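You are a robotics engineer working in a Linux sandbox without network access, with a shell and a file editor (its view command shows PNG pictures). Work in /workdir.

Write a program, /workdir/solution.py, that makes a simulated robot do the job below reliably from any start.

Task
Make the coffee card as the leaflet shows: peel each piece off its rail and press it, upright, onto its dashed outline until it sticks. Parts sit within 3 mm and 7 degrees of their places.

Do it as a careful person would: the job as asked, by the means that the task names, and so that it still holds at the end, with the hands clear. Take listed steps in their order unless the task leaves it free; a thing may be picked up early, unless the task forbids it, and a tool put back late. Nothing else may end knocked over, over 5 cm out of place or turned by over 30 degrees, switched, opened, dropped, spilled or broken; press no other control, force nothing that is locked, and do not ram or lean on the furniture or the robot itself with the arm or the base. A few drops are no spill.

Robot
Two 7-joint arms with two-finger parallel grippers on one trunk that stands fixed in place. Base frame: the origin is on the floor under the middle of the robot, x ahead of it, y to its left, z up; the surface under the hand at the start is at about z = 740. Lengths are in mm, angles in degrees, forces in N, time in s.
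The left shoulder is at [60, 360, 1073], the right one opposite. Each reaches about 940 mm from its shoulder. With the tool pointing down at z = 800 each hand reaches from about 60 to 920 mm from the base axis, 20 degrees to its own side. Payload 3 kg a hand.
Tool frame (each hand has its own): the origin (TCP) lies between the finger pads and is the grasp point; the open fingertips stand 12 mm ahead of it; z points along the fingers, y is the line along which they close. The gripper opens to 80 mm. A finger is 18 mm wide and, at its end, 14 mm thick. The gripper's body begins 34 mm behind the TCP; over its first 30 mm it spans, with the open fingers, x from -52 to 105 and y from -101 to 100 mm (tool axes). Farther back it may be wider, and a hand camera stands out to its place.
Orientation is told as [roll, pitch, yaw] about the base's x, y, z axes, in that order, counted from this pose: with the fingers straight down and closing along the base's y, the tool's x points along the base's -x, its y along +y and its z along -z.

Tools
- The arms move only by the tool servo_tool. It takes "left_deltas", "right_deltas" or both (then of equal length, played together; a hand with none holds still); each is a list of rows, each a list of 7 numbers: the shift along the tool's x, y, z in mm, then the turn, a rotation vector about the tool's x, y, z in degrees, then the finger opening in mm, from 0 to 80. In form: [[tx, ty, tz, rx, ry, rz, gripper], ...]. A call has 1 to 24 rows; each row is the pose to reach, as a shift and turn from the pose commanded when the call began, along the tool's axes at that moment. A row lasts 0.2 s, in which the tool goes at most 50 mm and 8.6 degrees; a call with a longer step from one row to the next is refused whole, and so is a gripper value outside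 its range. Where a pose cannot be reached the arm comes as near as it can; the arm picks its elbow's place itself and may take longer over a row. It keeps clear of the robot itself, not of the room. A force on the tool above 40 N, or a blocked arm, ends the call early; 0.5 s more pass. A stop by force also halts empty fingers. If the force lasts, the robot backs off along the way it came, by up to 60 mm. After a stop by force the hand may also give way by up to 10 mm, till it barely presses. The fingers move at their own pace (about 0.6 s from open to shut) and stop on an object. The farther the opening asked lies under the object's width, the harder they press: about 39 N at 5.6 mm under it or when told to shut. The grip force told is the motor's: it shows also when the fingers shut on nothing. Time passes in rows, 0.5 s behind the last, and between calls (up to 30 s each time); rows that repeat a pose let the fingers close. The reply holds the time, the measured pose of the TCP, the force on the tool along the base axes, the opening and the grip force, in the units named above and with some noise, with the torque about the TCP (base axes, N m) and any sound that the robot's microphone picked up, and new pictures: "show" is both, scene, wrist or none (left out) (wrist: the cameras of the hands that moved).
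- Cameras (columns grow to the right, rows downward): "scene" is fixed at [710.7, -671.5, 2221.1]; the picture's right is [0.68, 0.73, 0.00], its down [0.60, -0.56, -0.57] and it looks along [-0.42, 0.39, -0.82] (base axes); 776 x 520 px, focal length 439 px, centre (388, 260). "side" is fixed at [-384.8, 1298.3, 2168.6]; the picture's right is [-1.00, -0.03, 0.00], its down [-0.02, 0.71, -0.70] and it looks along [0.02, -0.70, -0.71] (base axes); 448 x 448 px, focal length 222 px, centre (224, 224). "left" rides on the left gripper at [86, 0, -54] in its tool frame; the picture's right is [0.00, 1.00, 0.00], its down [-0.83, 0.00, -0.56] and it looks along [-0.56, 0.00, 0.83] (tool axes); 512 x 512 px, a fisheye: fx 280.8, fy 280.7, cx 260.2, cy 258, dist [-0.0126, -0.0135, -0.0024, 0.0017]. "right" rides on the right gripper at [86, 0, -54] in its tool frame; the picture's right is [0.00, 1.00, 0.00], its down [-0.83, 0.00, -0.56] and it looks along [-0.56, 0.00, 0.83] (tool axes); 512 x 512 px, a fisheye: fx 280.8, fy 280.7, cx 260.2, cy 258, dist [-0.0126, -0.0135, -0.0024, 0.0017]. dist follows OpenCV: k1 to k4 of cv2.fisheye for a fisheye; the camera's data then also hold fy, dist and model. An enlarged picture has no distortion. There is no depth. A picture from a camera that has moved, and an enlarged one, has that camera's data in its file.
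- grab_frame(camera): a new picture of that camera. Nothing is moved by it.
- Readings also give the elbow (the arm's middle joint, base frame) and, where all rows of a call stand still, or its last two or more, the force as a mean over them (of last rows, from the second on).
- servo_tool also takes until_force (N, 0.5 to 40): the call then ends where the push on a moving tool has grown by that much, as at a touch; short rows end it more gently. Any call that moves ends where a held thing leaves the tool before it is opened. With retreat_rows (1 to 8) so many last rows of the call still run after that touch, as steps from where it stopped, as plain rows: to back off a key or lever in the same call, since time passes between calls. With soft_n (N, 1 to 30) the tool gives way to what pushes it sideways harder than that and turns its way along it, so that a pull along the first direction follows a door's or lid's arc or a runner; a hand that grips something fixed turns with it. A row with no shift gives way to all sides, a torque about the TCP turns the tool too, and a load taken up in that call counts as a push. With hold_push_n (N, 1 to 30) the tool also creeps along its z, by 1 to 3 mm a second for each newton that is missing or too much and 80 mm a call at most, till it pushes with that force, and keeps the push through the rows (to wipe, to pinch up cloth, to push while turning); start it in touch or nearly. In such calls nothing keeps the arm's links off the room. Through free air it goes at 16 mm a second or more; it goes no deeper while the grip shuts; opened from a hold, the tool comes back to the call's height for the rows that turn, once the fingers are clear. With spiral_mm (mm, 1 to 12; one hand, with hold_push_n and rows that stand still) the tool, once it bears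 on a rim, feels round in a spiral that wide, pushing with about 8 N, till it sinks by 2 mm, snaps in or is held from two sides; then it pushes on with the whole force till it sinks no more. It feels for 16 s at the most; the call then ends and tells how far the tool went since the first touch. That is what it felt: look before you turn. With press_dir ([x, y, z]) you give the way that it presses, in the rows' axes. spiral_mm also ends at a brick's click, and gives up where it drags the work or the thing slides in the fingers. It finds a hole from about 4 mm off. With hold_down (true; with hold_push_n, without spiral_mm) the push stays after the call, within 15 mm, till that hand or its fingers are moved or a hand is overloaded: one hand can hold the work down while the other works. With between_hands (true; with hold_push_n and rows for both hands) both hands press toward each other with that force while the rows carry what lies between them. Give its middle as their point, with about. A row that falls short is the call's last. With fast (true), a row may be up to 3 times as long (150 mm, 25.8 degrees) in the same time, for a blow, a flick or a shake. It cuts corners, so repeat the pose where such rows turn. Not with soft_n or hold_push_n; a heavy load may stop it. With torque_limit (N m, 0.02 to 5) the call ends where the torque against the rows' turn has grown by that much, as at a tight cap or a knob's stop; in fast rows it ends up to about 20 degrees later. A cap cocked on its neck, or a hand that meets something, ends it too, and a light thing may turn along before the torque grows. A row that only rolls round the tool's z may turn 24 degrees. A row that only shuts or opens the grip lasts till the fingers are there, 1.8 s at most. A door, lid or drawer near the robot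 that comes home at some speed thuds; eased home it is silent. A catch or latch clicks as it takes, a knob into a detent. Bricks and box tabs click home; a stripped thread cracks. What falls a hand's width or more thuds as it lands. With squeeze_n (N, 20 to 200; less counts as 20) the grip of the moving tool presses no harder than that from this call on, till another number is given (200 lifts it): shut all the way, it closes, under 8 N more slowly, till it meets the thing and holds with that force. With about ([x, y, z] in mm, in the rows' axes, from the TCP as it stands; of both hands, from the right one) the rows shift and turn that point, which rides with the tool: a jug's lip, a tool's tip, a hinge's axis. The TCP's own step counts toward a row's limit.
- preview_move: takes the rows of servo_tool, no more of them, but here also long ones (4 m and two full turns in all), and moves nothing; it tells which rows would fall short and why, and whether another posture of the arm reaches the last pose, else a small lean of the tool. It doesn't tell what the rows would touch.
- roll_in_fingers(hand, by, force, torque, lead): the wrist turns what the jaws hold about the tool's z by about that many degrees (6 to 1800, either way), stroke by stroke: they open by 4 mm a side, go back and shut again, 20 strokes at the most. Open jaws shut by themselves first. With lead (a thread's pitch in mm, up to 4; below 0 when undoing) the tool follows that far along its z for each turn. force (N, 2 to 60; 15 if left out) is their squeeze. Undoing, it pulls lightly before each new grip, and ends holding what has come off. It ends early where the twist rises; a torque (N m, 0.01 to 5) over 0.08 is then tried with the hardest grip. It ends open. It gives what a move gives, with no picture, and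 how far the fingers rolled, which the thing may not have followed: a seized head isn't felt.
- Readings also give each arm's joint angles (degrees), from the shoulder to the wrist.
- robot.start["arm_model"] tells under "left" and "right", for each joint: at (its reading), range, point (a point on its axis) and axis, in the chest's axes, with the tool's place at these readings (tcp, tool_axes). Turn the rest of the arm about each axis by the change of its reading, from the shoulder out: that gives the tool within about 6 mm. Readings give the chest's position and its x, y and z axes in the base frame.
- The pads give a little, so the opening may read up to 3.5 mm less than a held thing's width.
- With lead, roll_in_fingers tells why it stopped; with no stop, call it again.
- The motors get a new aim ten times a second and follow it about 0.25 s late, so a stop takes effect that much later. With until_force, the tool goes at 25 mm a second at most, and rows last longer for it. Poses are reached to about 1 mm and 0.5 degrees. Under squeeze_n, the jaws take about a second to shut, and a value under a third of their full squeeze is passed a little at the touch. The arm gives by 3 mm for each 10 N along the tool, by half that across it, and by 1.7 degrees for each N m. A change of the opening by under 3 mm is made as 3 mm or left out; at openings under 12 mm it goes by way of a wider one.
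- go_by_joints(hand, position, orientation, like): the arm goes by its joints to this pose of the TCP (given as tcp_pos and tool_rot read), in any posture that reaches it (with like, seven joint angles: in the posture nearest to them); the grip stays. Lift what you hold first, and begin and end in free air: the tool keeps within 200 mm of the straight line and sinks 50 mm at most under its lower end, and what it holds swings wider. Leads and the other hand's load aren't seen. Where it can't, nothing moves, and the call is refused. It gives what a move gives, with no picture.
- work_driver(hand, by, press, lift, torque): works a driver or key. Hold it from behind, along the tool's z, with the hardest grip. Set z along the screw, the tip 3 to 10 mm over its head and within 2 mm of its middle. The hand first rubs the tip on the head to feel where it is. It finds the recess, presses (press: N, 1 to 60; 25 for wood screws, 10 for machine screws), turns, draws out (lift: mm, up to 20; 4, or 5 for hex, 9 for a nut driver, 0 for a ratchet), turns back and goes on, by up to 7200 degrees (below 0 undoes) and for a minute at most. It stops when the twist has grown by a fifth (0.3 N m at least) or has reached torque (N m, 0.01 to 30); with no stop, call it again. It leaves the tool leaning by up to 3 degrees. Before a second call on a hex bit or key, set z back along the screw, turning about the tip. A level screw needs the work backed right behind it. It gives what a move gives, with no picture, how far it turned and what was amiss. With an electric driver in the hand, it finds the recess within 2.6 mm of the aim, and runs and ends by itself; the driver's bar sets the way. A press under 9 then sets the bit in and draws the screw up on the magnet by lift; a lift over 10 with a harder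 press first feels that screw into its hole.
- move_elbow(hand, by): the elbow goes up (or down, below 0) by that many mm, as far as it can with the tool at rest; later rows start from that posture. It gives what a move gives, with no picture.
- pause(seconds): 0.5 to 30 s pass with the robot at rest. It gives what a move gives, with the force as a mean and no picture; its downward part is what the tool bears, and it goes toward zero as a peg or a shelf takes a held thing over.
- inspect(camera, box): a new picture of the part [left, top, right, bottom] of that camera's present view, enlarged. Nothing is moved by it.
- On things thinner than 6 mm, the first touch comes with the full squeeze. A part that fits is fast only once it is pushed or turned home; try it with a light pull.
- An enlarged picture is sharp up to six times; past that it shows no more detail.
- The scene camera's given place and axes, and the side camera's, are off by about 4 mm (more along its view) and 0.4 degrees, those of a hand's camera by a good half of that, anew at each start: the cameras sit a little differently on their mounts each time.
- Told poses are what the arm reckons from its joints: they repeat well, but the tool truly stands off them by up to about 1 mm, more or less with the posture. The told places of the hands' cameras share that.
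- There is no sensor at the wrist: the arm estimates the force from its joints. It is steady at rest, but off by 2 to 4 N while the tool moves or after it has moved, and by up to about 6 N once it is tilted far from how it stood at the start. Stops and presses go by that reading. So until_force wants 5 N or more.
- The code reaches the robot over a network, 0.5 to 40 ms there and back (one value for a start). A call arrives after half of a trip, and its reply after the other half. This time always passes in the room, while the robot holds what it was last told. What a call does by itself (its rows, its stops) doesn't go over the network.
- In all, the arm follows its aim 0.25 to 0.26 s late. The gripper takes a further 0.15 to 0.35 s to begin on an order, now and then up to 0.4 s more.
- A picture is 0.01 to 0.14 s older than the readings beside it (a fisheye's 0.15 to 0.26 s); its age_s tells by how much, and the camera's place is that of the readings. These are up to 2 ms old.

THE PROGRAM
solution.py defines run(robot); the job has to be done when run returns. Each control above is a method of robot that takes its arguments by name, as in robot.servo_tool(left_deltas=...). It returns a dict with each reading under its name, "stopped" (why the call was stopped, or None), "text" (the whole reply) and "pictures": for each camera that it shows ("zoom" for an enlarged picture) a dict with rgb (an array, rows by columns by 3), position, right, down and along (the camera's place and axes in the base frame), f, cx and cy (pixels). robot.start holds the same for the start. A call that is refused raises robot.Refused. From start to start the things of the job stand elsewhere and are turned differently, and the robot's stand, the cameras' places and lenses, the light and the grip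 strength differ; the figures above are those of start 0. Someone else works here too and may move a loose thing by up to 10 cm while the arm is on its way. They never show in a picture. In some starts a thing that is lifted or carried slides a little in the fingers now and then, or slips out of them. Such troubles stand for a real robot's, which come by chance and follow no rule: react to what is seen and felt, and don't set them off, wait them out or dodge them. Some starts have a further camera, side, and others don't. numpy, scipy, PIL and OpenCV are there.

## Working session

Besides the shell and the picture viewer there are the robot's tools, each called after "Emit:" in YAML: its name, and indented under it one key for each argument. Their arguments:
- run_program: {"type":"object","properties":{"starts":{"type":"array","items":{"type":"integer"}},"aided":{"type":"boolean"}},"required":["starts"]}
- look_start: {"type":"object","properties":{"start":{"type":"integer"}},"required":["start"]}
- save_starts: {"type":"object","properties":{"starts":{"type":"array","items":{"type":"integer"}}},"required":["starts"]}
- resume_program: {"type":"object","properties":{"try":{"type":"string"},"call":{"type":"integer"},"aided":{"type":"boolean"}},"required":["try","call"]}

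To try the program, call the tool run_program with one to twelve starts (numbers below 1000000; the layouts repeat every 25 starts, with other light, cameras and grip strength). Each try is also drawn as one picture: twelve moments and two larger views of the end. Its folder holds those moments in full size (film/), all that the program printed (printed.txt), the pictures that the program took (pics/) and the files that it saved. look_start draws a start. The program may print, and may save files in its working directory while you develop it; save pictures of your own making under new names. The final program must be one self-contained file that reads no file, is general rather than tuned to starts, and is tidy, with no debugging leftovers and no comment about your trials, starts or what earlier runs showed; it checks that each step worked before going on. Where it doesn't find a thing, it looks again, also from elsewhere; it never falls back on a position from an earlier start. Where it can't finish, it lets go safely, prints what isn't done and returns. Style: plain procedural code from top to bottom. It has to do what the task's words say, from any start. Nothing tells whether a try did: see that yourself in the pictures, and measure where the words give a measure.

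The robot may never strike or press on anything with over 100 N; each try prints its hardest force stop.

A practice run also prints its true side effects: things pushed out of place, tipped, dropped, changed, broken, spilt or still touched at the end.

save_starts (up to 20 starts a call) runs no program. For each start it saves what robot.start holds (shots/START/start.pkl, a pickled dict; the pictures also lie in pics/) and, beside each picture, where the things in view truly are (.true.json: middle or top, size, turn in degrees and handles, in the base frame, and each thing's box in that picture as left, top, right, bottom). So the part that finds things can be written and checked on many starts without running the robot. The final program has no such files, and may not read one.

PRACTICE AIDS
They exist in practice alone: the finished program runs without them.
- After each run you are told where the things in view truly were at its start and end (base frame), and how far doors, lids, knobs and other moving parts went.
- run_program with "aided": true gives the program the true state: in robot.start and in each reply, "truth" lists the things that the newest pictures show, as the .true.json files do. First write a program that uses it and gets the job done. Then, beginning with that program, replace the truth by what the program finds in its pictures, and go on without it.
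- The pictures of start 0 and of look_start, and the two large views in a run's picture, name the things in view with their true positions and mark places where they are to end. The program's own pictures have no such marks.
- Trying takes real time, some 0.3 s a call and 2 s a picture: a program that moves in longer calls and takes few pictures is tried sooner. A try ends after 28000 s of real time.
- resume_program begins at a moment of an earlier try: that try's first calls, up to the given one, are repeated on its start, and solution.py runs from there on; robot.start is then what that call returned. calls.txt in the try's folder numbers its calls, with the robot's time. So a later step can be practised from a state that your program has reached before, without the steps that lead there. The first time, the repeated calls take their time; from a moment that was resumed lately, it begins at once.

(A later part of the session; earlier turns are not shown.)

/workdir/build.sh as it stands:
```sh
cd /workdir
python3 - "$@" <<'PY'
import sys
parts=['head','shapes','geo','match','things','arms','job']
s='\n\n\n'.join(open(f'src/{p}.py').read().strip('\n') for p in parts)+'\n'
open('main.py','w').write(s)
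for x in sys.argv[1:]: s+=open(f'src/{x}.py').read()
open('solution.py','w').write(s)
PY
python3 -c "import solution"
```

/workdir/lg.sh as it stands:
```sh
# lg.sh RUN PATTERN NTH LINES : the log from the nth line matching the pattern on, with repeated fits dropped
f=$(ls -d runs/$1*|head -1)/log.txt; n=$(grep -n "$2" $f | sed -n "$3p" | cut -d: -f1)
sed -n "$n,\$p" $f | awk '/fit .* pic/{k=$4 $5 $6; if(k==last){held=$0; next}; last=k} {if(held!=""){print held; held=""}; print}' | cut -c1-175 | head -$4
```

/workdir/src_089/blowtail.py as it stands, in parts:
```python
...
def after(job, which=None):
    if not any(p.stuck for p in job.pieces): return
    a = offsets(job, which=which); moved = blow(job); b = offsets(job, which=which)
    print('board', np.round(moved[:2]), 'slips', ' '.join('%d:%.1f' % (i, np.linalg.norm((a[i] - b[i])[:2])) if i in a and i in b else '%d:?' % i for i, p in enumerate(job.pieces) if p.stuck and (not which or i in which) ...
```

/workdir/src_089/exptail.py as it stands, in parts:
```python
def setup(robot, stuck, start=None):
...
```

```bash
cd /workdir; sh lg.sh 090_start26 "^steam" 1 90 | grep -v "fit \|\.\.\.$" | cut -c1-130 | sed -n '22,66p'; grep -h "slips" runs/*/printed.txt | tail -60 | wc -l; grep "slips" runs/0[6-9]*/printed.txt | sed 's/runs.//; s/.printed.txt:/ /' | awk '{o=$1; n=0; for(i=1;i<=NF;i++){split($i,a,":"); if(a[2]!=""){n++; if(a[2]+0>=0.9||a[2]=="?") o=o" "$i}}; print o, "(" n ")"}' | tr '\n' ';'
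```

```text
 724.0   check_place => True 0.5,-0.1,0.6
 724.0   ERR steam left 5 0 arm 0.32 -0.13 held 0.01 -0.02 parent -0.23 -0.31 total 0.1 -0.46 turn 0.6 dz -0.6
 726.1          l 2 [702.2, 225.5, 784.1, 5.4] err [-0.3, -0.1, 0.1, 0.1] F [0.7, 0.7, 0.0] gap 0.0 21.8  
 726.9          l 1 [709.7, 226.1, 767.6, 0.6] err [-0.4, 0.2, -0.2, 0.2] F [-0.9, 1.1, -0.1] gap 0.0 21.8  
 728.5          l 5 [709.9, 225.8, 760.5, 0.6] err [-0.1, -0.1, 0.5, 0.2] F [2.3, -0.8, -0.6] gap 0.0 21.8  
 729.8          l 4 [710.2, 225.9, 758.3, 0.6] err [0.2, 0.0, -1.7, 0.2] F [1.9, 1.0, 0.2] gap 0.0 21.6  
 730.8          l 2 [710.2, 225.8, 760.3, 0.6] err [0.2, -0.1, 0.3, 0.2] F [1.9, 1.4, -1.1] gap 0.0 22.1  
 732.1          l 4 [710.2, 225.8, 758.2, 0.6] err [0.2, -0.1, -1.8, 0.2] F [1.3, 0.9, -0.2] gap 0.0 22.2  
 733.1          l 2 [710.0, 225.8, 760.6, 0.6] err [-0.0, -0.1, 0.6, 0.2] F [-0.1, -0.4, -0.3] gap 0.0 21.8  
 734.4          l 4 [710.1, 225.6, 757.9, 0.6] err [0.1, -0.3, -2.1, 0.2] F [0.6, -0.7, 1.7] gap 0.0 21.4  
 735.4          l 2 [709.9, 225.7, 760.2, 0.6] err [-0.1, -0.2, 0.2, 0.2] F [1.5, 0.2, 0.4] gap 0.0 22.0  
 736.7          l 4 [710.0, 225.6, 757.6, 0.6] err [-0.0, -0.3, -2.4, 0.2] F [0.9, 0.9, -0.2] gap 0.0 22.3  
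 737.6          l 2 [709.7, 225.7, 760.2, 0.6] err [-0.3, -0.2, 0.2, 0.2] F [2.2, 0.6, 0.0] gap 0.0 21.8  
 739.0          l 4 [709.8, 225.7, 757.4, 0.6] err [-0.2, -0.2, -2.6, 0.2] F [2.2, 0.7, 1.0] gap 0.0 22.2  
 739.9          l 2 [710.9, 225.7, 760.1, 0.6] err [0.9, -0.2, 0.1, 0.2] F [1.6, -0.3, 1.2] gap 0.0 22.2  
 741.3          l 4 [709.2, 225.9, 757.5, 0.6] err [-0.8, 0.0, -2.5, 0.2] F [2.1, -0.6, 1.9] gap 0.0 22.1  
 742.2          l 2 [710.7, 225.8, 760.4, 0.6] err [0.7, -0.1, 0.4, 0.2] F [1.3, -0.8, 1.3] gap 0.0 21.8  
 743.6          l 4 [709.0, 226.0, 757.4, 0.6] err [-1.0, 0.1, -2.6, 0.2] F [1.4, 1.0, 5.3] gap 0.0 21.7  
 744.5          l 2 [710.0, 225.3, 760.3, 0.6] err [-0.0, -0.6, 0.3, 0.2] F [2.4, 1.1, 1.8] gap 0.0 21.7  
 745.9          l 4 [709.7, 225.7, 757.5, 0.6] err [-0.3, -0.2, -2.5, 0.2] F [2.0, -1.1, 4.2] gap 0.0 21.9  
 746.8          l 2 [710.8, 226.0, 760.1, 0.6] err [0.8, 0.1, 0.1, 0.2] F [1.1, 0.6, -0.3] gap 0.0 22.2  
 748.1          l 4 [709.4, 226.0, 757.3, 0.6] err [-0.6, 0.1, -2.7, 0.2] F [1.1, -0.9, 5.0] gap 0.0 22.1  
 749.1          l 2 [710.0, 225.4, 760.4, 0.6] err [-0.0, -0.5, 0.4, 0.2] F [2.6, 0.3, -0.1] gap 0.0 21.7  
 750.4          l 4 [709.6, 225.5, 757.5, 0.6] err [-0.4, -0.4, -2.5, 0.2] F [1.2, 1.1, 8.2] gap 0.0 21.9  
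 751.4          l 2 [710.4, 226.4, 760.5, 0.6] err [0.4, 0.5, 0.5, 0.2] F [1.1, 0.9, 0.6] gap 0.0 21.8  
 752.7          l 4 [709.5, 225.9, 757.5, 0.6] err [-0.5, 0.0, -2.5, 0.2] F [0.7, 1.5, 10.1] gap 0.0 21.8  
 753.7          l 2 [709.6, 225.9, 760.3, 0.6] err [-0.4, 0.0, 0.3, 0.2] F [3.3, 0.9, 0.7] gap 0.0 21.8  
 754.6          l 2 [710.4, 225.4, 768.1, 0.6] err [0.4, -0.4, 0.3, 0.2] F [0.6, -0.1, -0.1] gap 0.0 22.0  
 755.4          l 1 [710.4, 225.3, 767.8, 0.6] err [0.4, -0.6, 0.3, 0.2] F [0.5, -0.1, -0.2] gap 0.0 22.2  
 756.9          l 5 [710.4, 226.4, 760.0, 0.6] err [0.4, 0.5, 0.3, 0.2] F [2.9, 1.4, 0.8] gap 0.0 21.8  
 758.3          l 4 [709.9, 226.0, 757.5, 0.6] err [-0.1, 0.2, -2.2, 0.2] F [1.8, 1.5, 2.8] gap 0.0 22.1  
 759.2          l 2 [709.9, 226.1, 759.5, 0.6] err [-0.1, 0.2, -0.2, 0.2] F [2.2, 0.3, 0.5] gap 0.0 22.2  
 760.5          l 4 [710.0, 226.0, 757.5, 0.6] err [-0.0, 0.1, -2.2, 0.2] F [2.0, 1.0, 1.4] gap 0.0 21.9  
 761.5          l 2 [710.1, 225.9, 759.3, 0.6] err [0.1, 0.0, -0.4, 0.2] F [0.8, 0.3, -0.5] gap 0.0 21.9  
 762.8          l 4 [710.3, 225.8, 757.4, 0.6] err [0.3, -0.1, -2.3, 0.2] F [2.1, -1.1, 3.9] gap 0.0 21.3  
 763.8          l 2 [710.0, 225.9, 759.4, 0.6] err [-0.0, 0.0, -0.3, 0.2] F [1.4, -0.5, 1.6] gap 0.0 22.3  
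 765.1          l 4 [710.2, 225.8, 757.5, 0.6] err [0.2, -0.1, -2.2, 0.2] F [3.6, 0.3, 1.6] gap 0.0 21.8  
 766.1          l 2 [710.1, 225.8, 759.6, 0.6] err [0.1, -0.1, -0.1, 0.2] F [1.5, 0.3, 0.6] gap 0.0 21.9  
 767.4          l 4 [710.2, 225.9, 757.6, 0.6] err [0.2, 0.0, -2.1, 0.2] F [1.8, -0.4, 1.4] gap 0.0 22.1  
 768.4          l 2 [710.2, 225.7, 759.7, 0.6] err [0.2, -0.2, 0.0, 0.2] F [1.4, 1.2, 1.3] gap 0.0 21.6  
 769.3          l 2 [710.2, 225.9, 767.7, 0.6] err [0.1, -0.1, 0.2, 0.2] F [1.5, 1.7, 1.1] gap 0.0 21.8  
 770.6          l 4 [701.7, 226.6, 781.7, 0.6] err [0.2, 0.8, -0.3, 0.2] F [2.6, -0.3, 1.1] gap 40.0 0.0  
 770.6   press => True P
 770.6   check_place => True 0.4,-0.1,0.7
 770.6   choose => 
48
060_start18 (1);063_start19 (13);063_start20 8:1.6 (13);063_start21 (13);063_start22 (13);064_start20 (2);065_start20 8:3.3 (2);066_start25 1:1.2 (13);066_start26 0:1.5 5:1.6 7:1.7 (13);066_start27 (2);066_start28 (13);066_start29 (13);066_start30 (13);066_start32 0:1.0 7:1.3 (13);068_start27 (13);068_start31 (13);068_start33 (13);068_start34 (1);068_start35 (13);068_start36 (1);070_start36 0:8.9 (1);073_start36 (2);074_start34 (13);074_start36 (13);074_start37 (13);074_start38 1:4.4 (13);075_start38 (2);076_start38 0:? 1:? (2);077_start38 1:? (2);078_start38 (1);079_start38 (13);080_start36 (2);081_start36 (1);090_start26 7:2.0 (13);090_start28 6:4.6 (13);090_start32 1:1.4 (13);090_start37 0:1.1 (13);
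```

```bash
cd /workdir; cat src/exp1.py src/exp2.py src/exp4.py; grep -v "^$" src/bondtail.py | head -100 | cut -c1-210; for r in runs/0[3-6]*; do [ -f $r/printed.txt ] && echo "$(basename $r): $(head -c 330 $r/printed.txt | tr '\n' '|')"; done | sed -n '8,44p' | cut -c1-300
```

```text
def run(robot):
    r = robot.servo_tool(right_deltas=[[0, 0, -z, 0, 0, 0, 0] for z in (1, 2, 4, 8, 14, 22, 30, 30)])
    job = setup(robot, 9, r)
    after(job, (7, 8))


def where(job, hand='left', which=(0, 1)):
    job.opening[hand] = 80
    travel(job, hand, at_height(job.card_pose, job.mat + 60), 0.0)
    p = take_picture(job, hand, corners(job.card_pose, job.card.kind.half + 25)); out = []
    for i in which:
        piece = job.pieces[i]
        sc, q = fit([p], piece, pose_on_card(job, piece), 45, 10, depth=3, count=3)[0]
        piece.seen = q
        out.append('%s %.2f %s' % (piece.name[:5], sc, np.round(relative(job.card_pose, q) - piece.slot, 1).tolist()))
    sc, q = fit([p], job.card, pose_on_card(job, job.card), 8, 3)[0]
    print('  ', ' | '.join(out), '| card %.2f' % sc, np.round(relative(job.card_pose, q), 1).tolist(), 'pic', _npic[0])


def drag(job, piece, pose, goal, hand='left', push=5, opening=50.0, yaw=90):
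    job.opening[hand] = opening
    g = compose(pose, np.array([0, 0, 0, yaw]))
    travel(job, hand, at_height(g, job.mat + 30), 0.0)
    move(job, hand, raised(g, 4), step=5., rest=2)
    touch_down(job, hand, job.mat + 1)
    z = hand_pose(job, hand)[2]
    move(job, hand, at_height(compose(goal, np.array([0, 0, 0, yaw])), tips_of(*job.aim[hand])[2]), step=2.0, rest=3, hold_push_n=push)
    r = job.reading
    print('drag from z %.1f' % z, 'to', np.round(hand_pose(job, hand) - compose(goal, np.array([0, 0, 0, yaw])), 1).tolist(), 'F', r[hand + '_ft_force'], r['stopped'])
    job.aim[hand] = tool(job, hand)
    move_to_height(job, hand, job.mat + 12, step=2.0); lift_clear(job, hand)


def run(robot):
    job = setup(robot, 1)
    tan = job.pieces[1]
    where(job)
    for _ in range(3):
        drag(job, tan, tan.seen, pose_on_card(job, tan))
        where(job)


def run(robot):
    job = setup(robot, 13)
    offsets(job, which=[10, 11, 12])
    for piece in reversed(job.pieces):
        if piece.children: firm_up(job, piece, 'left')
    after(job)
def _overview(job):
    job.opening['left'] = 80.0
    if not hasattr(job, 'ov'): job.ov = np.array([job.card_pose[0] - 45, job.card_pose[1], job.mat + 150, 0]); job.ovpose = pose_on_card(job, job.card)
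    travel(job, 'left', job.ov, 0.0); play(job, 'left', np.zeros((2, 6)))
    return take_picture(job, 'left', corners(job.ovpose, job.card.kind.half + 18))
def _mask(job, piece, shape, scale, half):
    def poly(p, grow):
        pts = sampled(p.kind.outline, -grow)[0] if p.kind.half.min() < 25 else np.array(rectangle(*p.kind.half + grow))
        q = relative(job.ovpose, pose_on_card(job, p))
        m = np.zeros(shape, np.uint8); cv2.fillPoly(m, [np.rint(on_face(q, pts)[:, :2] * scale + half).astype(np.int32)], 1); return m > 0
    if piece is None:
        return poly(job.card, 16) & ~poly(job.card, 3)
    m = poly(piece, 1.0 if piece.parent is None else 0.7)
    for c in piece.children: m &= ~poly(c, 2.5 if piece.parent is not None and piece.kind.half.min() > 25 else 1.5 if piece.parent is not None else 2.5)
    if piece.parent is None:
        u, v = np.meshgrid(*(np.arange(-h, h + 1) / scale for h in half)); m &= (np.abs(u) < 68) | (np.abs(v) < 42)
    return m
def _shift(job, a, b, piece):
    scale, half = 4, np.array([440, 340])
    pose = at_height(job.ovpose, pose_on_card(job, piece)[2] if piece else job.mat)
    (A, sa), (B, sb) = (top_view([p], pose, half, scale) for p in (a, b))
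    A, B = (np.log(X + 20) for X in (A, B))
    m = _mask(job, piece, A.shape[:2], scale, half) & cv2.erode((sa & sb).astype(np.uint8), np.ones((15, 15))).astype(bool)
    B = B + np.median((A - B)[m], 0)
    d = np.zeros(2); U, V = np.meshgrid(np.arange(A.shape[1], dtype=np.float32), np.arange(A.shape[0], dtype=np.float32))
    for s in (4, 2, 1.2):
        As, Bs = (cv2.GaussianBlur(X, (0, 0), s) for X in (A, B))
        gv, gu = np.gradient(As, axis=(0, 1)); G = np.c_[gu[m].ravel(), gv[m].ravel()]
        for _ in range(8):
            W = cv2.remap(Bs, U + np.float32(d[0]), V + np.float32(d[1]), cv2.INTER_LINEAR)
            d -= np.linalg.lstsq(G, (W - As)[m].ravel(), rcond=None)[0]
    return d / scale
def nudge(job, piece, sign):
    pose = pose_on_card(job, piece); axis = piece.kind.across[0]
    cost, hand, yaw, lean = min(w for w in ways_to_hold(job, [pose], axis) if w[1] == 'left') if any(w[1] == 'left' and w[3] == 0 for w in ways_to_hold(job, [pose], axis)) else min(ways_to_hold(job, [pose], axi
    k = 1 if axis == 'v' else 0
    width = 2 * piece.kind.half[k]
    hover(job, hand, pose, yaw, lean, width); _cp(job, piece, hand)
    if piece.offset is None: piece.offset = piece.slot.copy()
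    pose = pose_on_card(job, piece)
    g = compose(pose, np.array([0, 0, 0, yaw])); along = turned(np.eye(2)[k] * sign, pose[3])
    move(job, hand, raised(g, 10), step=10.); move(job, hand, raised(g, 2), step=4.); touch_down(job, hand, g[2] - 8)
    g = at_height(g, hand_pose(job, hand)[2] + 1.0); move(job, hand, g, step=2.); out = []
    for d in [2.0] + list(np.arange(2.6, 5.6, 0.3)):
        move(job, hand, g + np.r_[along * d, 0, 0], step=0.5, rest=2)
        f = -np.array(job.reading[hand + '_ft_force'][:2]) @ along; at = (hand_pose(job, hand) - g)[:2] @ along
        out.append((at, f))
        if at > 3.9 or f - out[0][1] > 2.0: break
    move(job, hand, g + np.r_[along, 0, 0], step=1., rest=1); lift_clear(job, hand)
    return k, out[-1][0], max(f for _, f in out) - out[0][1]
def loosen(job, piece, sign):
    hand = 'left'; job.opening[hand] = 0.0
    pose = pose_on_card(job, piece); g = compose(pose, np.array([-sign * 99.0, 0, 0, 90])); along = turned([sign, 0], pose[3])
    travel(job, hand, raised(g, HOVER), 0.0); set_fingers(job, hand, 0.0)
    move(job, hand, raised(g, 8), step=10.); move(job, hand, raised(g, 1), step=4.); touch_down(job, hand, g[2] - 8)
    z = hand_pose(job, hand)[2]; L('loosen touch', z - job.mat); g = at_height(g, max(z + 0.5, job.mat + 1.4)); move(job, hand, g, step=2.)
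    move(job, hand, g + np.r_[along * 7, 0, 0], step=0.4, rest=2)
    move(job, hand, g + np.r_[along * 3, 0, 0], step=1, rest=1); lift_clear(job, hand)
def bond_test(job, order=(0, 1, 12, 11, 6, 10, 5, 7, 8, 9)):
    job.opening['left'] = 80.0; hover(job, 'left', pose_on_card(job, job.pieces[0]), 0, 0.0, 74); _cp(job, job.pieces[0], 'left')
    a = _overview(job); signs = [1, 1]; out = []
    for i in order:
        piece = job.pieces[i]
        if not piece.stuck: continue
        if i < 2:
            k, f = 0, 0; loosen(job, piece, signs[0])
        else:
            k = 1 if piece.kind.across[0] == 'v' else 0
            k, at, f = nudge(job, piece, signs[k])
        b = _overview(job)
        ref = _shift(job, a, b, None); chain = []; p = piece
        while p: chain.append((_shift(job, a, b, p) - ref)[k] * signs[k]); p = p.parent
        s = '%s%s %s' % (piece.name[:2], '-+'[signs[k] > 0], '/'.join('%.1f' % c for c in chain))
        L('BOND', s, 'ref', ref, 'F', f); out.append(s); a = b
        if i < 2: piece.offset = piece.offset + [(chain[0] - chain[1]) * signs[0], 0, 0, 0]
        signs[k] *= -1
    print(' | '.join(out))
def after(job):
    bond_test(job)
    for hand in SIDES: park(job, hand)
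037_start6: heart red cup 2.5:4.9(z-0.3) -3.0:-0.2(z1.6)|oval white panel 2.5:5.6(z-0.2) -3.0:-2.3(z2.9)|tilt pics 12 ye:0.7(0.7>0.7) te:0.5(0.8>0.8) re:0.2(0.7>0.8) he:0.2(0.9>0.9) ov:5.6(0.9>0.8)|
038_start6: set down at -12.100018886246403|state at 362.9|none X/ X/ X/ X/|none X/ X/ X/ X/|d0.5 ok/3.5 X/3.7 X/3.5 X/1.8|d1.0 X/4.1 ok/5.1 X/3.7 C/4.8|d1.5 X/4.6 X/5.0 C/4.6 X/4.7|d2.0 X/4.0 X/6.4 X/5.3 C/3.1|d2.5 X/6.2 X/4.9 X/5.4 X/7.3|d3.0 X/6.0 X/5.7 X/6.3 X/6.0|d4.0 X/10.3 X/8.5 X/8.2 C/11.4|
039_start6: down [660.17835911 503.99977337 741.10001889 -89.4       ]|state at 370.8|d0.0 ok/1.3 ok/0.4 ok/-0.7 ok/-0.5|d0.5 ok/3.5 ok/1.7 ok/-0.3 ok/2.9|d1.0 ok/1.9 ok/2.1 ok/1.4 ok/2.0|d1.5 ok/5.3 ok/5.0 ok/4.6 ok/4.3|d2.0 ok/4.7 ok/5.4 ok/4.2 ok/5.0|d3.0 ok/6.4 ok/5.9 ok/5.3 ok/5.8|d4.0 ok/7.1 o
040_start6: zero 0.0,0.0,0.0 0.0,0.0,0.0 0.0,0.0,0.0 0.0,0.0,0.0 0.0,0.0,0.0 0.0,0.0,0.0 0.0,0.0,0.0 0.0,0.0,0.0|0.02 0.0,0.0,0.0 0.0,0.0,0.0 0.0,0.0,0.0 0.0,0.0,0.0 0.0,0.0,0.0 0.0,0.0,0.0 0.0,0.0,0.0 0.0,0.0,0.0|0.1 0.0,0.0,0.0 0.0,0.0,0.0 0.0,0.0,0.0 0.0,0.0,0.0 0.0,0.0,0.0 0.0,0.0,0.0 0.0,0.0,0.
041_start6: oval surface 0.0|warm ~+2 +2|d0.2 +0 ~+1 +1n ~+0 +0 +2|d0.6 +-0 ~X1 X1 +-0 +1 +1|d1.2 X4 +3 +3 +1 ~+2 +4|d2.5 ~+5 +5 ~+3 ~+6 ~+6 +6|d5.0 +8 +9 +9 X7 X9 X8|heart surface -0.1|warm ~+c2 ~+c1n|d0.2 ~+c-1 ~+c0 ~+c1n ~+c-1 ~+c1n ~+c1n|d0.6 ~+c0n ~+c2 ~+3 ~+c3 ~+-1 ~+c3|d1.2 ~+c4 ~+c4 ~+c2 ~+c
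042_start6: down [ 431.47847154 -130.52175506  741.10003777  -89.70017453]|state at 363.7 -130.85671915275663|d0.6 ? ? o+2 oXo1 o+2 o+3 o+2 oXo-0|old o+ o+ o+ o+ o+ o+ o+ o+ o+ o+|d2.5 o+5 oXo4 o+4 o+5 oXo6 oXo6 o+5 o+4|
043_start6: yellow cup -1 [-0.03 -0.18 -0.21]|red cup -1 [-0.47 -0.5  -2.33]|oval 1 [0.89 0.72 0.75]|teal cup 1 [0.03 0.07 0.03]|oval -1 [-0.16 -0.18 -1.11]|teal cup -1 [-0.96 -0.92 -0.87]|
044_start6: oval old + + + + + + ~+ + ~+ ~+ ~+ ~+ ~+ ~+|oval touch + + + + Xw2.4 ~+ + + ~+ + ~Xw2.6 ~+ ~+ ~Xw2.1|oval d0.8 Xo1.0 Xo0.0 + + + ~+ + ~+ ~+ + + ~+ ~+ ~+|oval d2.5 + + + + Xo1.4 Xw2.0 ~+ + ~+ ~+ ~+ ~+ ~+ ~+|oval ramp6 + + + + + + ~+ + ~+ ~+ ~+ ~+ ~+ ~+|
045_start6: tilt pics 3 ye:0.5(0.7>0.7) he:0.5(0.7>0.8) te:0.5(0.7>0.7) he:0.6(0.6>0.6) re:0.8(0.7>0.7) he:0.8(0.9>0.9) ov:0.6(0.9>0.9)|tilt pics 6 ye:0.4(0.7>0.7) he:0.4(0.8>0.8) te:0.1(0.7>0.7) he:0.1(0.6>0.6) re:0.5(0.7>0.7) he:0.5(0.9>0.9) ov:0.2(0.9>0.9)|tilt pics 9 ye:0.9(0.7>0.6) he:0.9(0.8>0
047_start6: plain ([], 'card 0.7>0.6')|plain (['rw', 'hr'], 'card 0.7>0.6')|plain (['hr'], 'card 0.2>0.2')|plain ([], 'card 0.4>0.4')|pressed ([], 'card 0.4>0.4')|Traceback (most recent call last):|  File "<frozen runpy>", line 203, in _run_module_as_main|  File "<frozen runpy>", line 88, in _run_co
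048_start6: board [ -0. -36.] slips 0:3.3 2:0.2 3:0.2 4:0.1 6:0.2 10:1.1 11:0.7 12:1.1|
049_start6: board [  0. -36.] slips 0:0.1 1:0.2 2:0.2 3:0.1 4:0.1 5:0.4 6:0.0 7:0.2 8:0.1 9:0.1 10:0.0 11:0.0 12:3.1|
050_start15: board [  1. -36.] slips 0:0.6 1:0.1 2:0.5 3:0.1 4:0.1 5:0.1 6:0.1 7:0.0 8:0.1 9:0.1 10:0.0 11:3.7 12:0.0|S LINEFAIL S S|
050_start16: board [ -1. -36.] slips 0:0.1 1:0.0 2:0.0 3:0.1 4:0.1 5:0.1 6:0.1 7:0.1 8:0.1 9:0.1 10:0.0 11:0.0 12:0.0|S S|
050_start17: board [  1. -32.] slips 0:0.2 1:0.2 2:0.2 3:0.1 4:0.0 5:0.0 6:0.0 7:0.1 8:0.1 9:0.1 10:0.0 11:0.0 12:0.0|S SLID(-0.6,-1.1,-9) S|
050_start18: board [ -1. -31.] slips 0:0.5 1:0.5 2:0.1 3:0.2 4:0.1 5:0.1 6:0.0 7:0.2 8:0.3 9:0.1 10:3.4 11:0.0 12:0.0|S S|
051_start18: board [ -1. -31.] slips 10:2.9|
052_start18: board [ -0. -30.] slips 10:3.8|
053_start18: board [ -2. -31.] slips 10:2.3|
054_start18: F [1.1, -0.2, 15.3] at [ 0.4  0.4 -0.2  0.1]|board [ -0. -31.] slips 10:0.0|
055_start18: none X X X|centre + X +|x+9 + + +|x-9 + + +|y7 + X +|l5o4 + + +|l10o8 + + +|
056_start18: slow-slow + + + X X + X + +|slow-fast + + + X + + + X +|fast-slow X + + X X X X X X|fast-fast X + X X + + X X +|void + + + +|
057_start18: d0.3 X + X + + + + + +|d1.2 + + + + + + + + +|d2.2 + + + X X + + + +|d3.5 X + + + + + + X X|void + + + + +|
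058_start18: none ?X ?+ ?+ XX ++ ++ ++ ++ ++ ++ ++ ++ ++ ++ ++ ++ ++ ++ ++ ++ ++|d4 X+ ++ ++ X+ ++ ++ ++ ++ ++ ++ ++ ++ ++ ++ ++ ++ ++ ++ ++ ++ ++|fast +X ++ ++ ++ ++ ++ ++ ++ ++ ++ ++ ++ ++ ++ ++ ++ ++ ++ ++ ++ ++|
059_start18: [-0.2, -0.6, 3.8] [654.7, 179.2, 773.7]|[1.2, -0.9, 4.2] [654.8, 179.3, 773.5]|board [ -0. -31.] slips 10:3.8|
060_start18: [0.2, 1.0, 4.2] [654.9, 183.1, 773.7]|board [ -2. -31.] slips 10:0.0|
061_start18: l5_o8.5 + X X + X X|l10_o8.5 + X X X + X|l5_o6.0 X X X X X X|l5_o11.0 X X + + X X|l0_o8.5 X X + X X +|l0_o-8.5 X X X + Xc X|l5_o4.0 + X X X + X|
062_start18: R1 + + + + + + + + + + + + +c + + + + + + + +|R2 + +c + + + + + + + + + + + + + + +c + + + +|void + + + X|
063_start19: board [ -0. -35.] slips 0:0.2 1:0.1 2:0.1 3:0.1 4:0.1 5:0.1 6:0.0 7:0.2 8:0.2 9:0.2 10:0.0 11:0.0 12:0.0|S S|
063_start20: board [-0. -8.] slips 0:0.2 1:0.2 2:0.1 3:0.0 4:0.1 5:0.1 6:0.0 7:0.1 8:1.6 9:0.0 10:0.0 11:0.0 12:0.0|S LINEFAIL S S|
063_start21: board [  0. -36.] slips 0:0.2 1:0.1 2:0.2 3:0.1 4:0.1 5:0.1 6:0.1 7:0.1 8:0.2 9:0.1 10:0.0 11:0.0 12:0.0|S S|
063_start22: board [  1. -34.] slips 0:0.3 1:0.0 2:0.0 3:0.1 4:0.1 5:0.2 6:0.1 7:0.1 8:0.2 9:0.2 10:0.0 11:0.0 12:0.0|S S|
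064_start20: board [  0. -37.] slips 7:0.1 8:0.1|
065_start20: board [  1. -36.] slips 7:0.1 8:3.3|
066_start25: board [  3. -38.] slips 0:0.7 1:1.2 2:0.1 3:0.0 4:0.5 5:0.3 6:0.3 7:0.1 8:0.2 9:0.1 10:0.0 11:0.0 12:0.0|S S|
066_start26: board [  1. -35.] slips 0:1.5 1:0.1 2:0.2 3:0.1 4:0.0 5:1.6 6:0.0 7:1.7 8:0.1 9:0.1 10:0.0 11:0.0 12:0.0|S HELD? S|
```

```bash
cd /workdir; awk '$2>=701 && $2<=707' runs/090_start28/calls.txt | tr '\n' '|'; echo; grep -n "firm_up\|BLOW" runs/090_start28/log.txt | cut -c1-60 | tr '\n' '|'; echo; t=$(grep "firm_up \.\.\." runs/090_start28/log.txt | tail -1 | awk '{print $1}'); awk -v t=$t '$2>=t-1 && $2<=t+4' runs/090_start28/calls.txt | tr '\n' '|'; echo; sh lg.sh 090_start28 "firm_up \.\.\." 5 44 | grep -v "fit \|\.\.\.$" | cut -c1-120
cat > src/exp7.py <<'E'


def run(robot):
    job = setup(robot, NSTUCK)
    after(job, (5, 6))
NSTUCK = 7
E
sh build.sh devtail blowtail setup exp7
```

```text
550 702.1 s servo_tool|551 702.2 s inspect|552 706.6 s servo_tool|
1337:1198.0   firm_up ...|1383:1251.2   firm_up => True F|1384:1251.2   firm_up ...|1429:1297.5   firm_up => True F|1430:1297.5   firm_up ...|1475:1343.5   firm_up => True F|1476:1343.5   firm_up ...|1521:1391.3   firm_up => True F|1522:1391.3   firm_up ...|1567:1438.6   firm_up => True F|1653:1491.0 BLOW [-0.06, -135.4, -0.5, 0.1] None|
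1113 1390.3 s servo_tool|1114 1391.3 s servo_tool|1115 1392.4 s servo_tool|1116 1394.0 s servo_tool|1117 1394.0 s inspect|
1392.4          l 3 [745.3, 28.4, 780.4, -90.4] err [0.0, 0.2, -0.3, -0.0] F [-0.7, 0.0, -2.5] gap 80.1 0.0  
1394.0          l 5 [698.8, 12.3, 778.6, -90.4] err [-0.0, 0.5, -0.1, 0.1] F [-0.4, 0.4, 0.1] gap 80.1 0.2  
1394.0   check_place => True 0.0,0.6,-0.1
1397.6          l 2 [698.8, 12.2, 778.7, -90.4] err [-0.0, 0.4, -0.0, 0.1] F [-0.3, 0.4, 0.1] gap 0.0 30.5  
1398.6          l 2 [674.5, 8.5, 764.9, -90.4] err [0.5, 0.7, -0.3, -0.1] F [0.0, -0.7, -1.5] gap 0.0 30.7  
1400.1          l 5 [674.3, 7.9, 757.6, -90.4] err [0.3, 0.1, 0.2, -0.2] F [-0.5, -0.4, -0.5] gap 0.0 30.1  
1401.5          l 4 [674.5, 8.0, 755.8, -90.4] err [0.5, 0.2, -1.6, -0.2] F [-0.5, -1.1, -0.9] gap 0.0 30.5  
1402.4          l 2 [674.2, 8.1, 757.3, -90.4] err [0.2, 0.3, -0.1, -0.2] F [-0.5, -1.1, -1.5] gap 0.0 30.2  
1403.7          l 4 [674.2, 7.9, 755.1, -90.4] err [0.2, 0.1, -2.3, -0.2] F [-0.4, -0.9, -0.9] gap 0.0 30.4  
1404.7          l 2 [674.2, 8.0, 757.2, -90.4] err [0.2, 0.2, -0.2, -0.2] F [-0.8, -0.4, -1.9] gap 0.0 30.4  
1406.0          l 4 [674.1, 8.0, 755.0, -90.4] err [0.1, 0.2, -2.4, -0.2] F [-0.4, -0.3, -1.7] gap 0.0 30.3  
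1407.0          l 2 [674.3, 7.9, 757.3, -90.4] err [0.3, 0.1, -0.1, -0.2] F [-0.4, -0.2, -1.9] gap 0.0 29.9  
1408.3          l 4 [674.3, 7.8, 754.9, -90.4] err [0.3, -0.0, -2.5, -0.1] F [-1.0, 0.2, 0.2] gap 0.0 30.0  
1409.3          l 2 [674.3, 7.9, 756.7, -90.4] err [0.3, 0.1, -0.7, -0.2] F [-1.1, 0.1, -2.0] gap 0.0 30.0  
1410.6          l 4 [674.2, 8.1, 754.8, -90.4] err [0.2, 0.3, -2.6, -0.1] F [-1.5, 0.7, 0.8] gap 0.0 30.5  
1411.6          l 2 [674.1, 7.8, 758.1, -90.4] err [0.1, -0.0, 0.7, -0.1] F [-0.4, 0.2, -2.7] gap 0.0 30.5  
1412.9          l 4 [674.4, 8.1, 754.8, -90.4] err [0.4, 0.3, -2.6, -0.1] F [-1.1, 0.5, 0.2] gap 0.0 30.2  
1413.8          l 2 [674.0, 7.8, 758.0, -90.4] err [-0.0, -0.0, 0.6, -0.1] F [-0.8, 0.2, -2.7] gap 0.0 30.1  
1415.2          l 4 [673.9, 7.9, 754.9, -90.4] err [-0.1, 0.1, -2.5, -0.1] F [-1.2, 0.3, 0.3] gap 0.0 30.5  
1416.1          l 2 [674.0, 8.1, 757.4, -90.4] err [-0.0, 0.3, 0.0, -0.2] F [-0.1, -0.7, -2.1] gap 0.0 30.1  
1417.5          l 4 [674.0, 8.4, 754.8, -90.4] err [-0.0, 0.6, -2.6, -0.1] F [-1.5, -0.1, 2.0] gap 0.0 30.6  
1418.4          l 2 [674.4, 7.6, 757.1, -90.4] err [0.4, -0.2, -0.3, -0.2] F [0.0, -1.0, -3.3] gap 0.0 30.4  
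1419.8          l 4 [673.7, 8.3, 754.7, -90.5] err [-0.3, 0.5, -2.7, -0.2] F [-1.2, -0.7, 2.1] gap 0.0 30.3  
1420.7          l 2 [674.0, 7.6, 756.8, -90.4] err [-0.0, -0.2, -0.6, -0.2] F [-0.1, -0.4, -3.1] gap 0.0 30.3  
1422.1          l 4 [673.7, 8.3, 754.8, -90.4] err [-0.3, 0.4, -2.6, -0.2] F [-1.2, -1.3, 4.4] gap 0.0 30.6  
1423.0          l 2 [674.4, 7.6, 757.4, -90.4] err [0.4, -0.2, 0.0, -0.2] F [-1.2, 0.1, -2.3] gap 0.0 30.8  
1424.0          l 2 [674.0, 7.9, 765.5, -90.4] err [-0.1, 0.1, 0.3, -0.1] F [-1.1, -0.8, -2.9] gap 0.0 30.3  
1424.7          l 1 [673.9, 7.5, 764.5, -90.4] err [-0.1, -0.3, -0.3, -0.2] F [-1.0, -0.5, -3.0] gap 0.0 30.4  
1426.2          l 5 [673.8, 7.6, 757.1, -90.4] err [-0.2, -0.2, 0.1, -0.2] F [-0.7, -0.7, -1.6] gap 0.0 30.5  
1427.6          l 4 [673.7, 7.8, 754.9, -90.5] err [-0.3, -0.0, -2.1, -0.2] F [-1.4, -1.5, 1.4] gap 0.0 30.2  
1428.5          l 2 [673.5, 7.8, 756.9, -90.4] err [-0.5, -0.0, -0.1, -0.2] F [-1.4, -0.9, -1.9] gap 0.0 30.3  
1429.9          l 4 [673.6, 8.1, 754.9, -90.4] err [-0.4, 0.3, -2.1, -0.1] F [-1.9, -0.3, 0.8] gap 0.0 30.0  
1430.8          l 2 [673.6, 7.9, 756.8, -90.4] err [-0.4, 0.1, -0.2, -0.2] F [-1.3, -0.4, -2.0] gap 0.0 30.3  
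1432.2          l 4 [673.9, 7.9, 755.1, -90.4] err [-0.1, 0.1, -1.9, -0.1] F [-1.9, 0.0, 0.9] gap 0.0 30.4  
1433.1          l 2 [673.5, 8.0, 757.0, -90.4] err [-0.5, 0.2, -0.0, -0.2] F [-1.5, -0.2, -1.9] gap 0.0 29.8  
1434.5          l 4 [673.8, 8.0, 754.9, -90.4] err [-0.2, 0.2, -2.1, -0.2] F [-1.6, 0.1, -0.4] gap 0.0 30.1  
1435.4          l 2 [673.8, 7.9, 757.1, -90.4] err [-0.2, 0.1, 0.1, -0.2] F [-0.9, 0.0, -2.2] gap 0.0 30.3  
1436.8          l 4 [673.6, 8.2, 755.0, -90.4] err [-0.4, 0.4, -2.0, -0.2] F [-0.6, -0.1, -1.6] gap 0.0 30.4  
1437.7          l 2 [673.6, 8.1, 756.8, -90.4] err [-0.4, 0.3, -0.2, -0.2] F [-1.0, 0.2, -2.4] gap 0.0 30.3  
```

Emit:
resume_program:
  try: "090_start28"
  call: 551

```text
start 28: the program ran to its end; ended at 759 s after 42 calls; force stops 0; side effects: none; picture: runs/091_start28/film.png
truly, at the start (base frame, mm): tan ribbed panel middle [730.0, 235.0, 760.0], turned -90.0 degrees; white lower panel middle [635.0, 235.0, 760.0], turned -90.0 degrees; red cup cutout middle [645.0, -215.0, 761.0], turned -90.0 degrees; steam cutout middle [730.0, -215.0, 761.0], turned -90.0 degrees; teal cup cutout middle [645.0, -270.0, 761.0], turned -90.0 degrees; steam cutout middle [730.0, -270.0, 761.0], turned -90.0 degrees; yellow cup cutout middle [645.0, -160.0, 761.0], turned -90.0 degrees; steam cutout middle [730.0, -160.0, 761.0], turned -90.0 degrees; oval coffee label middle [820.0, 280.0, 761.0], turned -90.0 degrees; pink greeting banner middle [820.0, 190.0, 761.0], turned -90.0 degrees; large brown card middle [730.0, 10.0, 751.0], turned -90.0 degrees; green project board middle [730.0, 10.0, 749.0], turned -90.0 degrees
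truly, at the end (base frame, mm): tan ribbed panel middle [758.0, -25.0, 753.0], turned -90.0 degrees; white lower panel middle [698.0, -25.0, 753.0], turned -90.0 degrees; red cup cutout middle [703.0, 40.0, 755.0], turned -90.0 degrees; steam cutout middle [729.0, -251.0, 761.0], turned -90.0 degrees; small heart cutout middle [809.0, -250.0, 761.0], turned -90.0 degrees; teal cup cutout middle [703.0, -54.0, 755.0], turned -90.0 degrees; steam cutout middle [729.0, -306.0, 761.0], turned -90.0 degrees; small heart cutout middle [809.0, -305.0, 761.0], turned -90.0 degrees; yellow cup cutout middle [703.0, -89.0, 755.0], turned -90.0 degrees; steam cutout middle [729.0, -196.0, 761.0], turned -90.0 degrees; small heart cutout middle [809.0, -195.0, 761.0], turned -90.0 degrees; oval coffee label middle [703.0, -6.0, 755.0], turned -90.0 degrees; pink greeting banner middle [769.0, -5.0, 755.0], turned -90.0 degrees; large brown card middle [728.0, -25.0, 751.0], turned -90.0 degrees; green project board middle [729.0, -25.0, 749.0], turned -90.0 degrees; coffee card leaflet middle [1009.0, 46.0, 873.0], turned -93.0 degrees
board [  0. -36.] slips 5:0.2 6:0.8
```

```bash
cd /workdir; for t in 1198.0 1297.5 1343.5 1438.6; do awk -v t=$t '$2>=t-0.05 && $2<=t+0.15' runs/090_start28/calls.txt | tr '\n' '|'; done; sed -i 's/^NSTUCK = 7/NSTUCK = 13/' src/exp7.py; sh build.sh devtail blowtail setup exp7; awk '$1+0>700 && $1+0<1440' runs/090_start28/log.txt | grep "check_place =>\|ERR\|SOUND" | cut -c1-70 | tr '\n' '|'
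```

```text
952 1198.0 s servo_tool|953 1198.0 s inspect|1034 1297.5 s servo_tool|1074 1343.5 s servo_tool|1154 1438.6 s servo_tool| 702.1   check_place => True -0.7,-0.1,0.3| 777.9   check_place => True 0.2,-0.8,0.4| 777.9   ERR steam left 4 0 arm 0.32 0.04 held 0.19 0.34 parent 0.29 -| 826.8   check_place => True 0.2,-0.8,0.3| 854.7   check_place => True 0.1,0.2,-0.1| 854.7   ERR steam right 3 0 arm 0.16 -0.12 held -0.11 0.3 parent -0.2| 906.0   check_place => True 0.0,0.2,-0.2| 928.1   check_place => True -0.3,0.3,-0.4| 928.1   ERR steam right 3 0 arm 0.03 0.87 held -0.13 -0.54 parent -0.| 977.1   check_place => True -0.2,0.4,-0.3|1003.6   check_place => True 0.6,0.1,0.2|1003.6   ERR heart right 91 0 arm 0.06 0.05 held 0.44 -0.17 parent 0.0|1052.5   check_place => True 0.6,0.2,0.1|1077.2   check_place => True 0.0,0.7,0.8|1077.2   ERR heart right 91 0 arm -0.11 -0.48 held -0.2 -0.14 parent 0|1126.1   check_place => True 0.0,0.7,0.7|1151.4   check_place => True 0.5,0.6,-0.1|1151.4   ERR heart right 91 0 arm 0.02 -0.67 held 0.89 0.17 parent -0.|1198.0   check_place => True 0.5,0.6,-0.4|1207.4   check_place => True 0.4,-0.4,0.2|1253.8   check_place => True 0.8,0.1,-0.5|1299.9   check_place => True -0.3,-0.1,0.1|1346.4   check_place => True -0.1,-0.0,-0.0|1394.0   check_place => True 0.0,0.6,-0.1|
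```

Emit:
resume_program:
  try: "090_start28"
  call: 1114

```text
start 28: the program ran to its end; ended at 1444 s after 44 calls; force stops 0; side effects: none; picture: runs/092_start28/film.png
truly, at the start (base frame, mm): tan ribbed panel middle [730.0, 235.0, 760.0], turned -90.0 degrees; white lower panel middle [635.0, 235.0, 760.0], turned -90.0 degrees; red cup cutout middle [645.0, -215.0, 761.0], turned -90.0 degrees; steam cutout middle [730.0, -215.0, 761.0], turned -90.0 degrees; teal cup cutout middle [645.0, -270.0, 761.0], turned -90.0 degrees; steam cutout middle [730.0, -270.0, 761.0], turned -90.0 degrees; yellow cup cutout middle [645.0, -160.0, 761.0], turned -90.0 degrees; steam cutout middle [730.0, -160.0, 761.0], turned -90.0 degrees; oval coffee label middle [820.0, 280.0, 761.0], turned -90.0 degrees; pink greeting banner middle [820.0, 190.0, 761.0], turned -90.0 degrees; large brown card middle [730.0, 10.0, 751.0], turned -90.0 degrees; green project board middle [730.0, 10.0, 749.0], turned -90.0 degrees
truly, at the end (base frame, mm): tan ribbed panel middle [760.0, -26.0, 753.0], turned -90.0 degrees; white lower panel middle [699.0, -26.0, 753.0], turned -90.0 degrees; red cup cutout middle [704.0, 38.0, 755.0], turned -90.0 degrees; steam cutout middle [752.0, -53.0, 755.0], turned -90.0 degrees; small heart cutout middle [705.0, -53.0, 758.0], turned -89.0 degrees; teal cup cutout middle [705.0, -55.0, 755.0], turned -90.0 degrees; steam cutout middle [752.0, -89.0, 755.0], turned -90.0 degrees; small heart cutout middle [705.0, -90.0, 758.0], turned -89.0 degrees; yellow cup cutout middle [705.0, -91.0, 755.0], turned -90.0 degrees; steam cutout middle [750.0, 40.0, 755.0], turned -89.0 degrees; small heart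 cutout middle [704.0, 40.0, 758.0], turned -89.0 degrees; oval coffee label middle [705.0, -7.0, 755.0], turned -89.0 degrees; pink greeting banner middle [771.0, -6.0, 755.0], turned -90.0 degrees; large brown card middle [730.0, -26.0, 751.0], turned -90.0 degrees; green project board middle [730.0, -27.0, 749.0], turned -90.0 degrees; coffee card leaflet middle [1009.0, 46.0, 873.0], turned -93.0 degrees
board [  1. -36.] slips 5:0.1 6:0.1
```

Emit:
resume_program:
  try: "090_start28"
  call: 1154

```text
start 28: the program ran to its end; ended at 1490 s after 43 calls; force stops 0; side effects: none; picture: runs/093_start28/film.png
truly, at the start (base frame, mm): tan ribbed panel middle [730.0, 235.0, 760.0], turned -90.0 degrees; white lower panel middle [635.0, 235.0, 760.0], turned -90.0 degrees; red cup cutout middle [645.0, -215.0, 761.0], turned -90.0 degrees; steam cutout middle [730.0, -215.0, 761.0], turned -90.0 degrees; teal cup cutout middle [645.0, -270.0, 761.0], turned -90.0 degrees; steam cutout middle [730.0, -270.0, 761.0], turned -90.0 degrees; yellow cup cutout middle [645.0, -160.0, 761.0], turned -90.0 degrees; steam cutout middle [730.0, -160.0, 761.0], turned -90.0 degrees; oval coffee label middle [820.0, 280.0, 761.0], turned -90.0 degrees; pink greeting banner middle [820.0, 190.0, 761.0], turned -90.0 degrees; large brown card middle [730.0, 10.0, 751.0], turned -90.0 degrees; green project board middle [730.0, 10.0, 749.0], turned -90.0 degrees
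truly, at the end (base frame, mm): tan ribbed panel middle [760.0, -27.0, 753.0], turned -90.0 degrees; white lower panel middle [699.0, -27.0, 753.0], turned -90.0 degrees; red cup cutout middle [704.0, 38.0, 755.0], turned -90.0 degrees; steam cutout middle [751.0, -53.0, 755.0], turned -90.0 degrees; small heart cutout middle [705.0, -54.0, 758.0], turned -89.0 degrees; teal cup cutout middle [705.0, -56.0, 755.0], turned -90.0 degrees; steam cutout middle [752.0, -90.0, 755.0], turned -90.0 degrees; small heart cutout middle [705.0, -90.0, 758.0], turned -89.0 degrees; yellow cup cutout middle [705.0, -92.0, 755.0], turned -90.0 degrees; steam cutout middle [750.0, 40.0, 755.0], turned -89.0 degrees; small heart cutout middle [704.0, 39.0, 758.0], turned -89.0 degrees; oval coffee label middle [704.0, -3.0, 755.0], turned -89.0 degrees; pink greeting banner middle [771.0, -7.0, 755.0], turned -90.0 degrees; large brown card middle [730.0, -27.0, 751.0], turned -90.0 degrees; green project board middle [730.0, -27.0, 749.0], turned -90.0 degrees; coffee card leaflet middle [1009.0, 46.0, 873.0], turned -93.0 degrees
board [  1. -37.] slips 5:0.1 6:4.5
```

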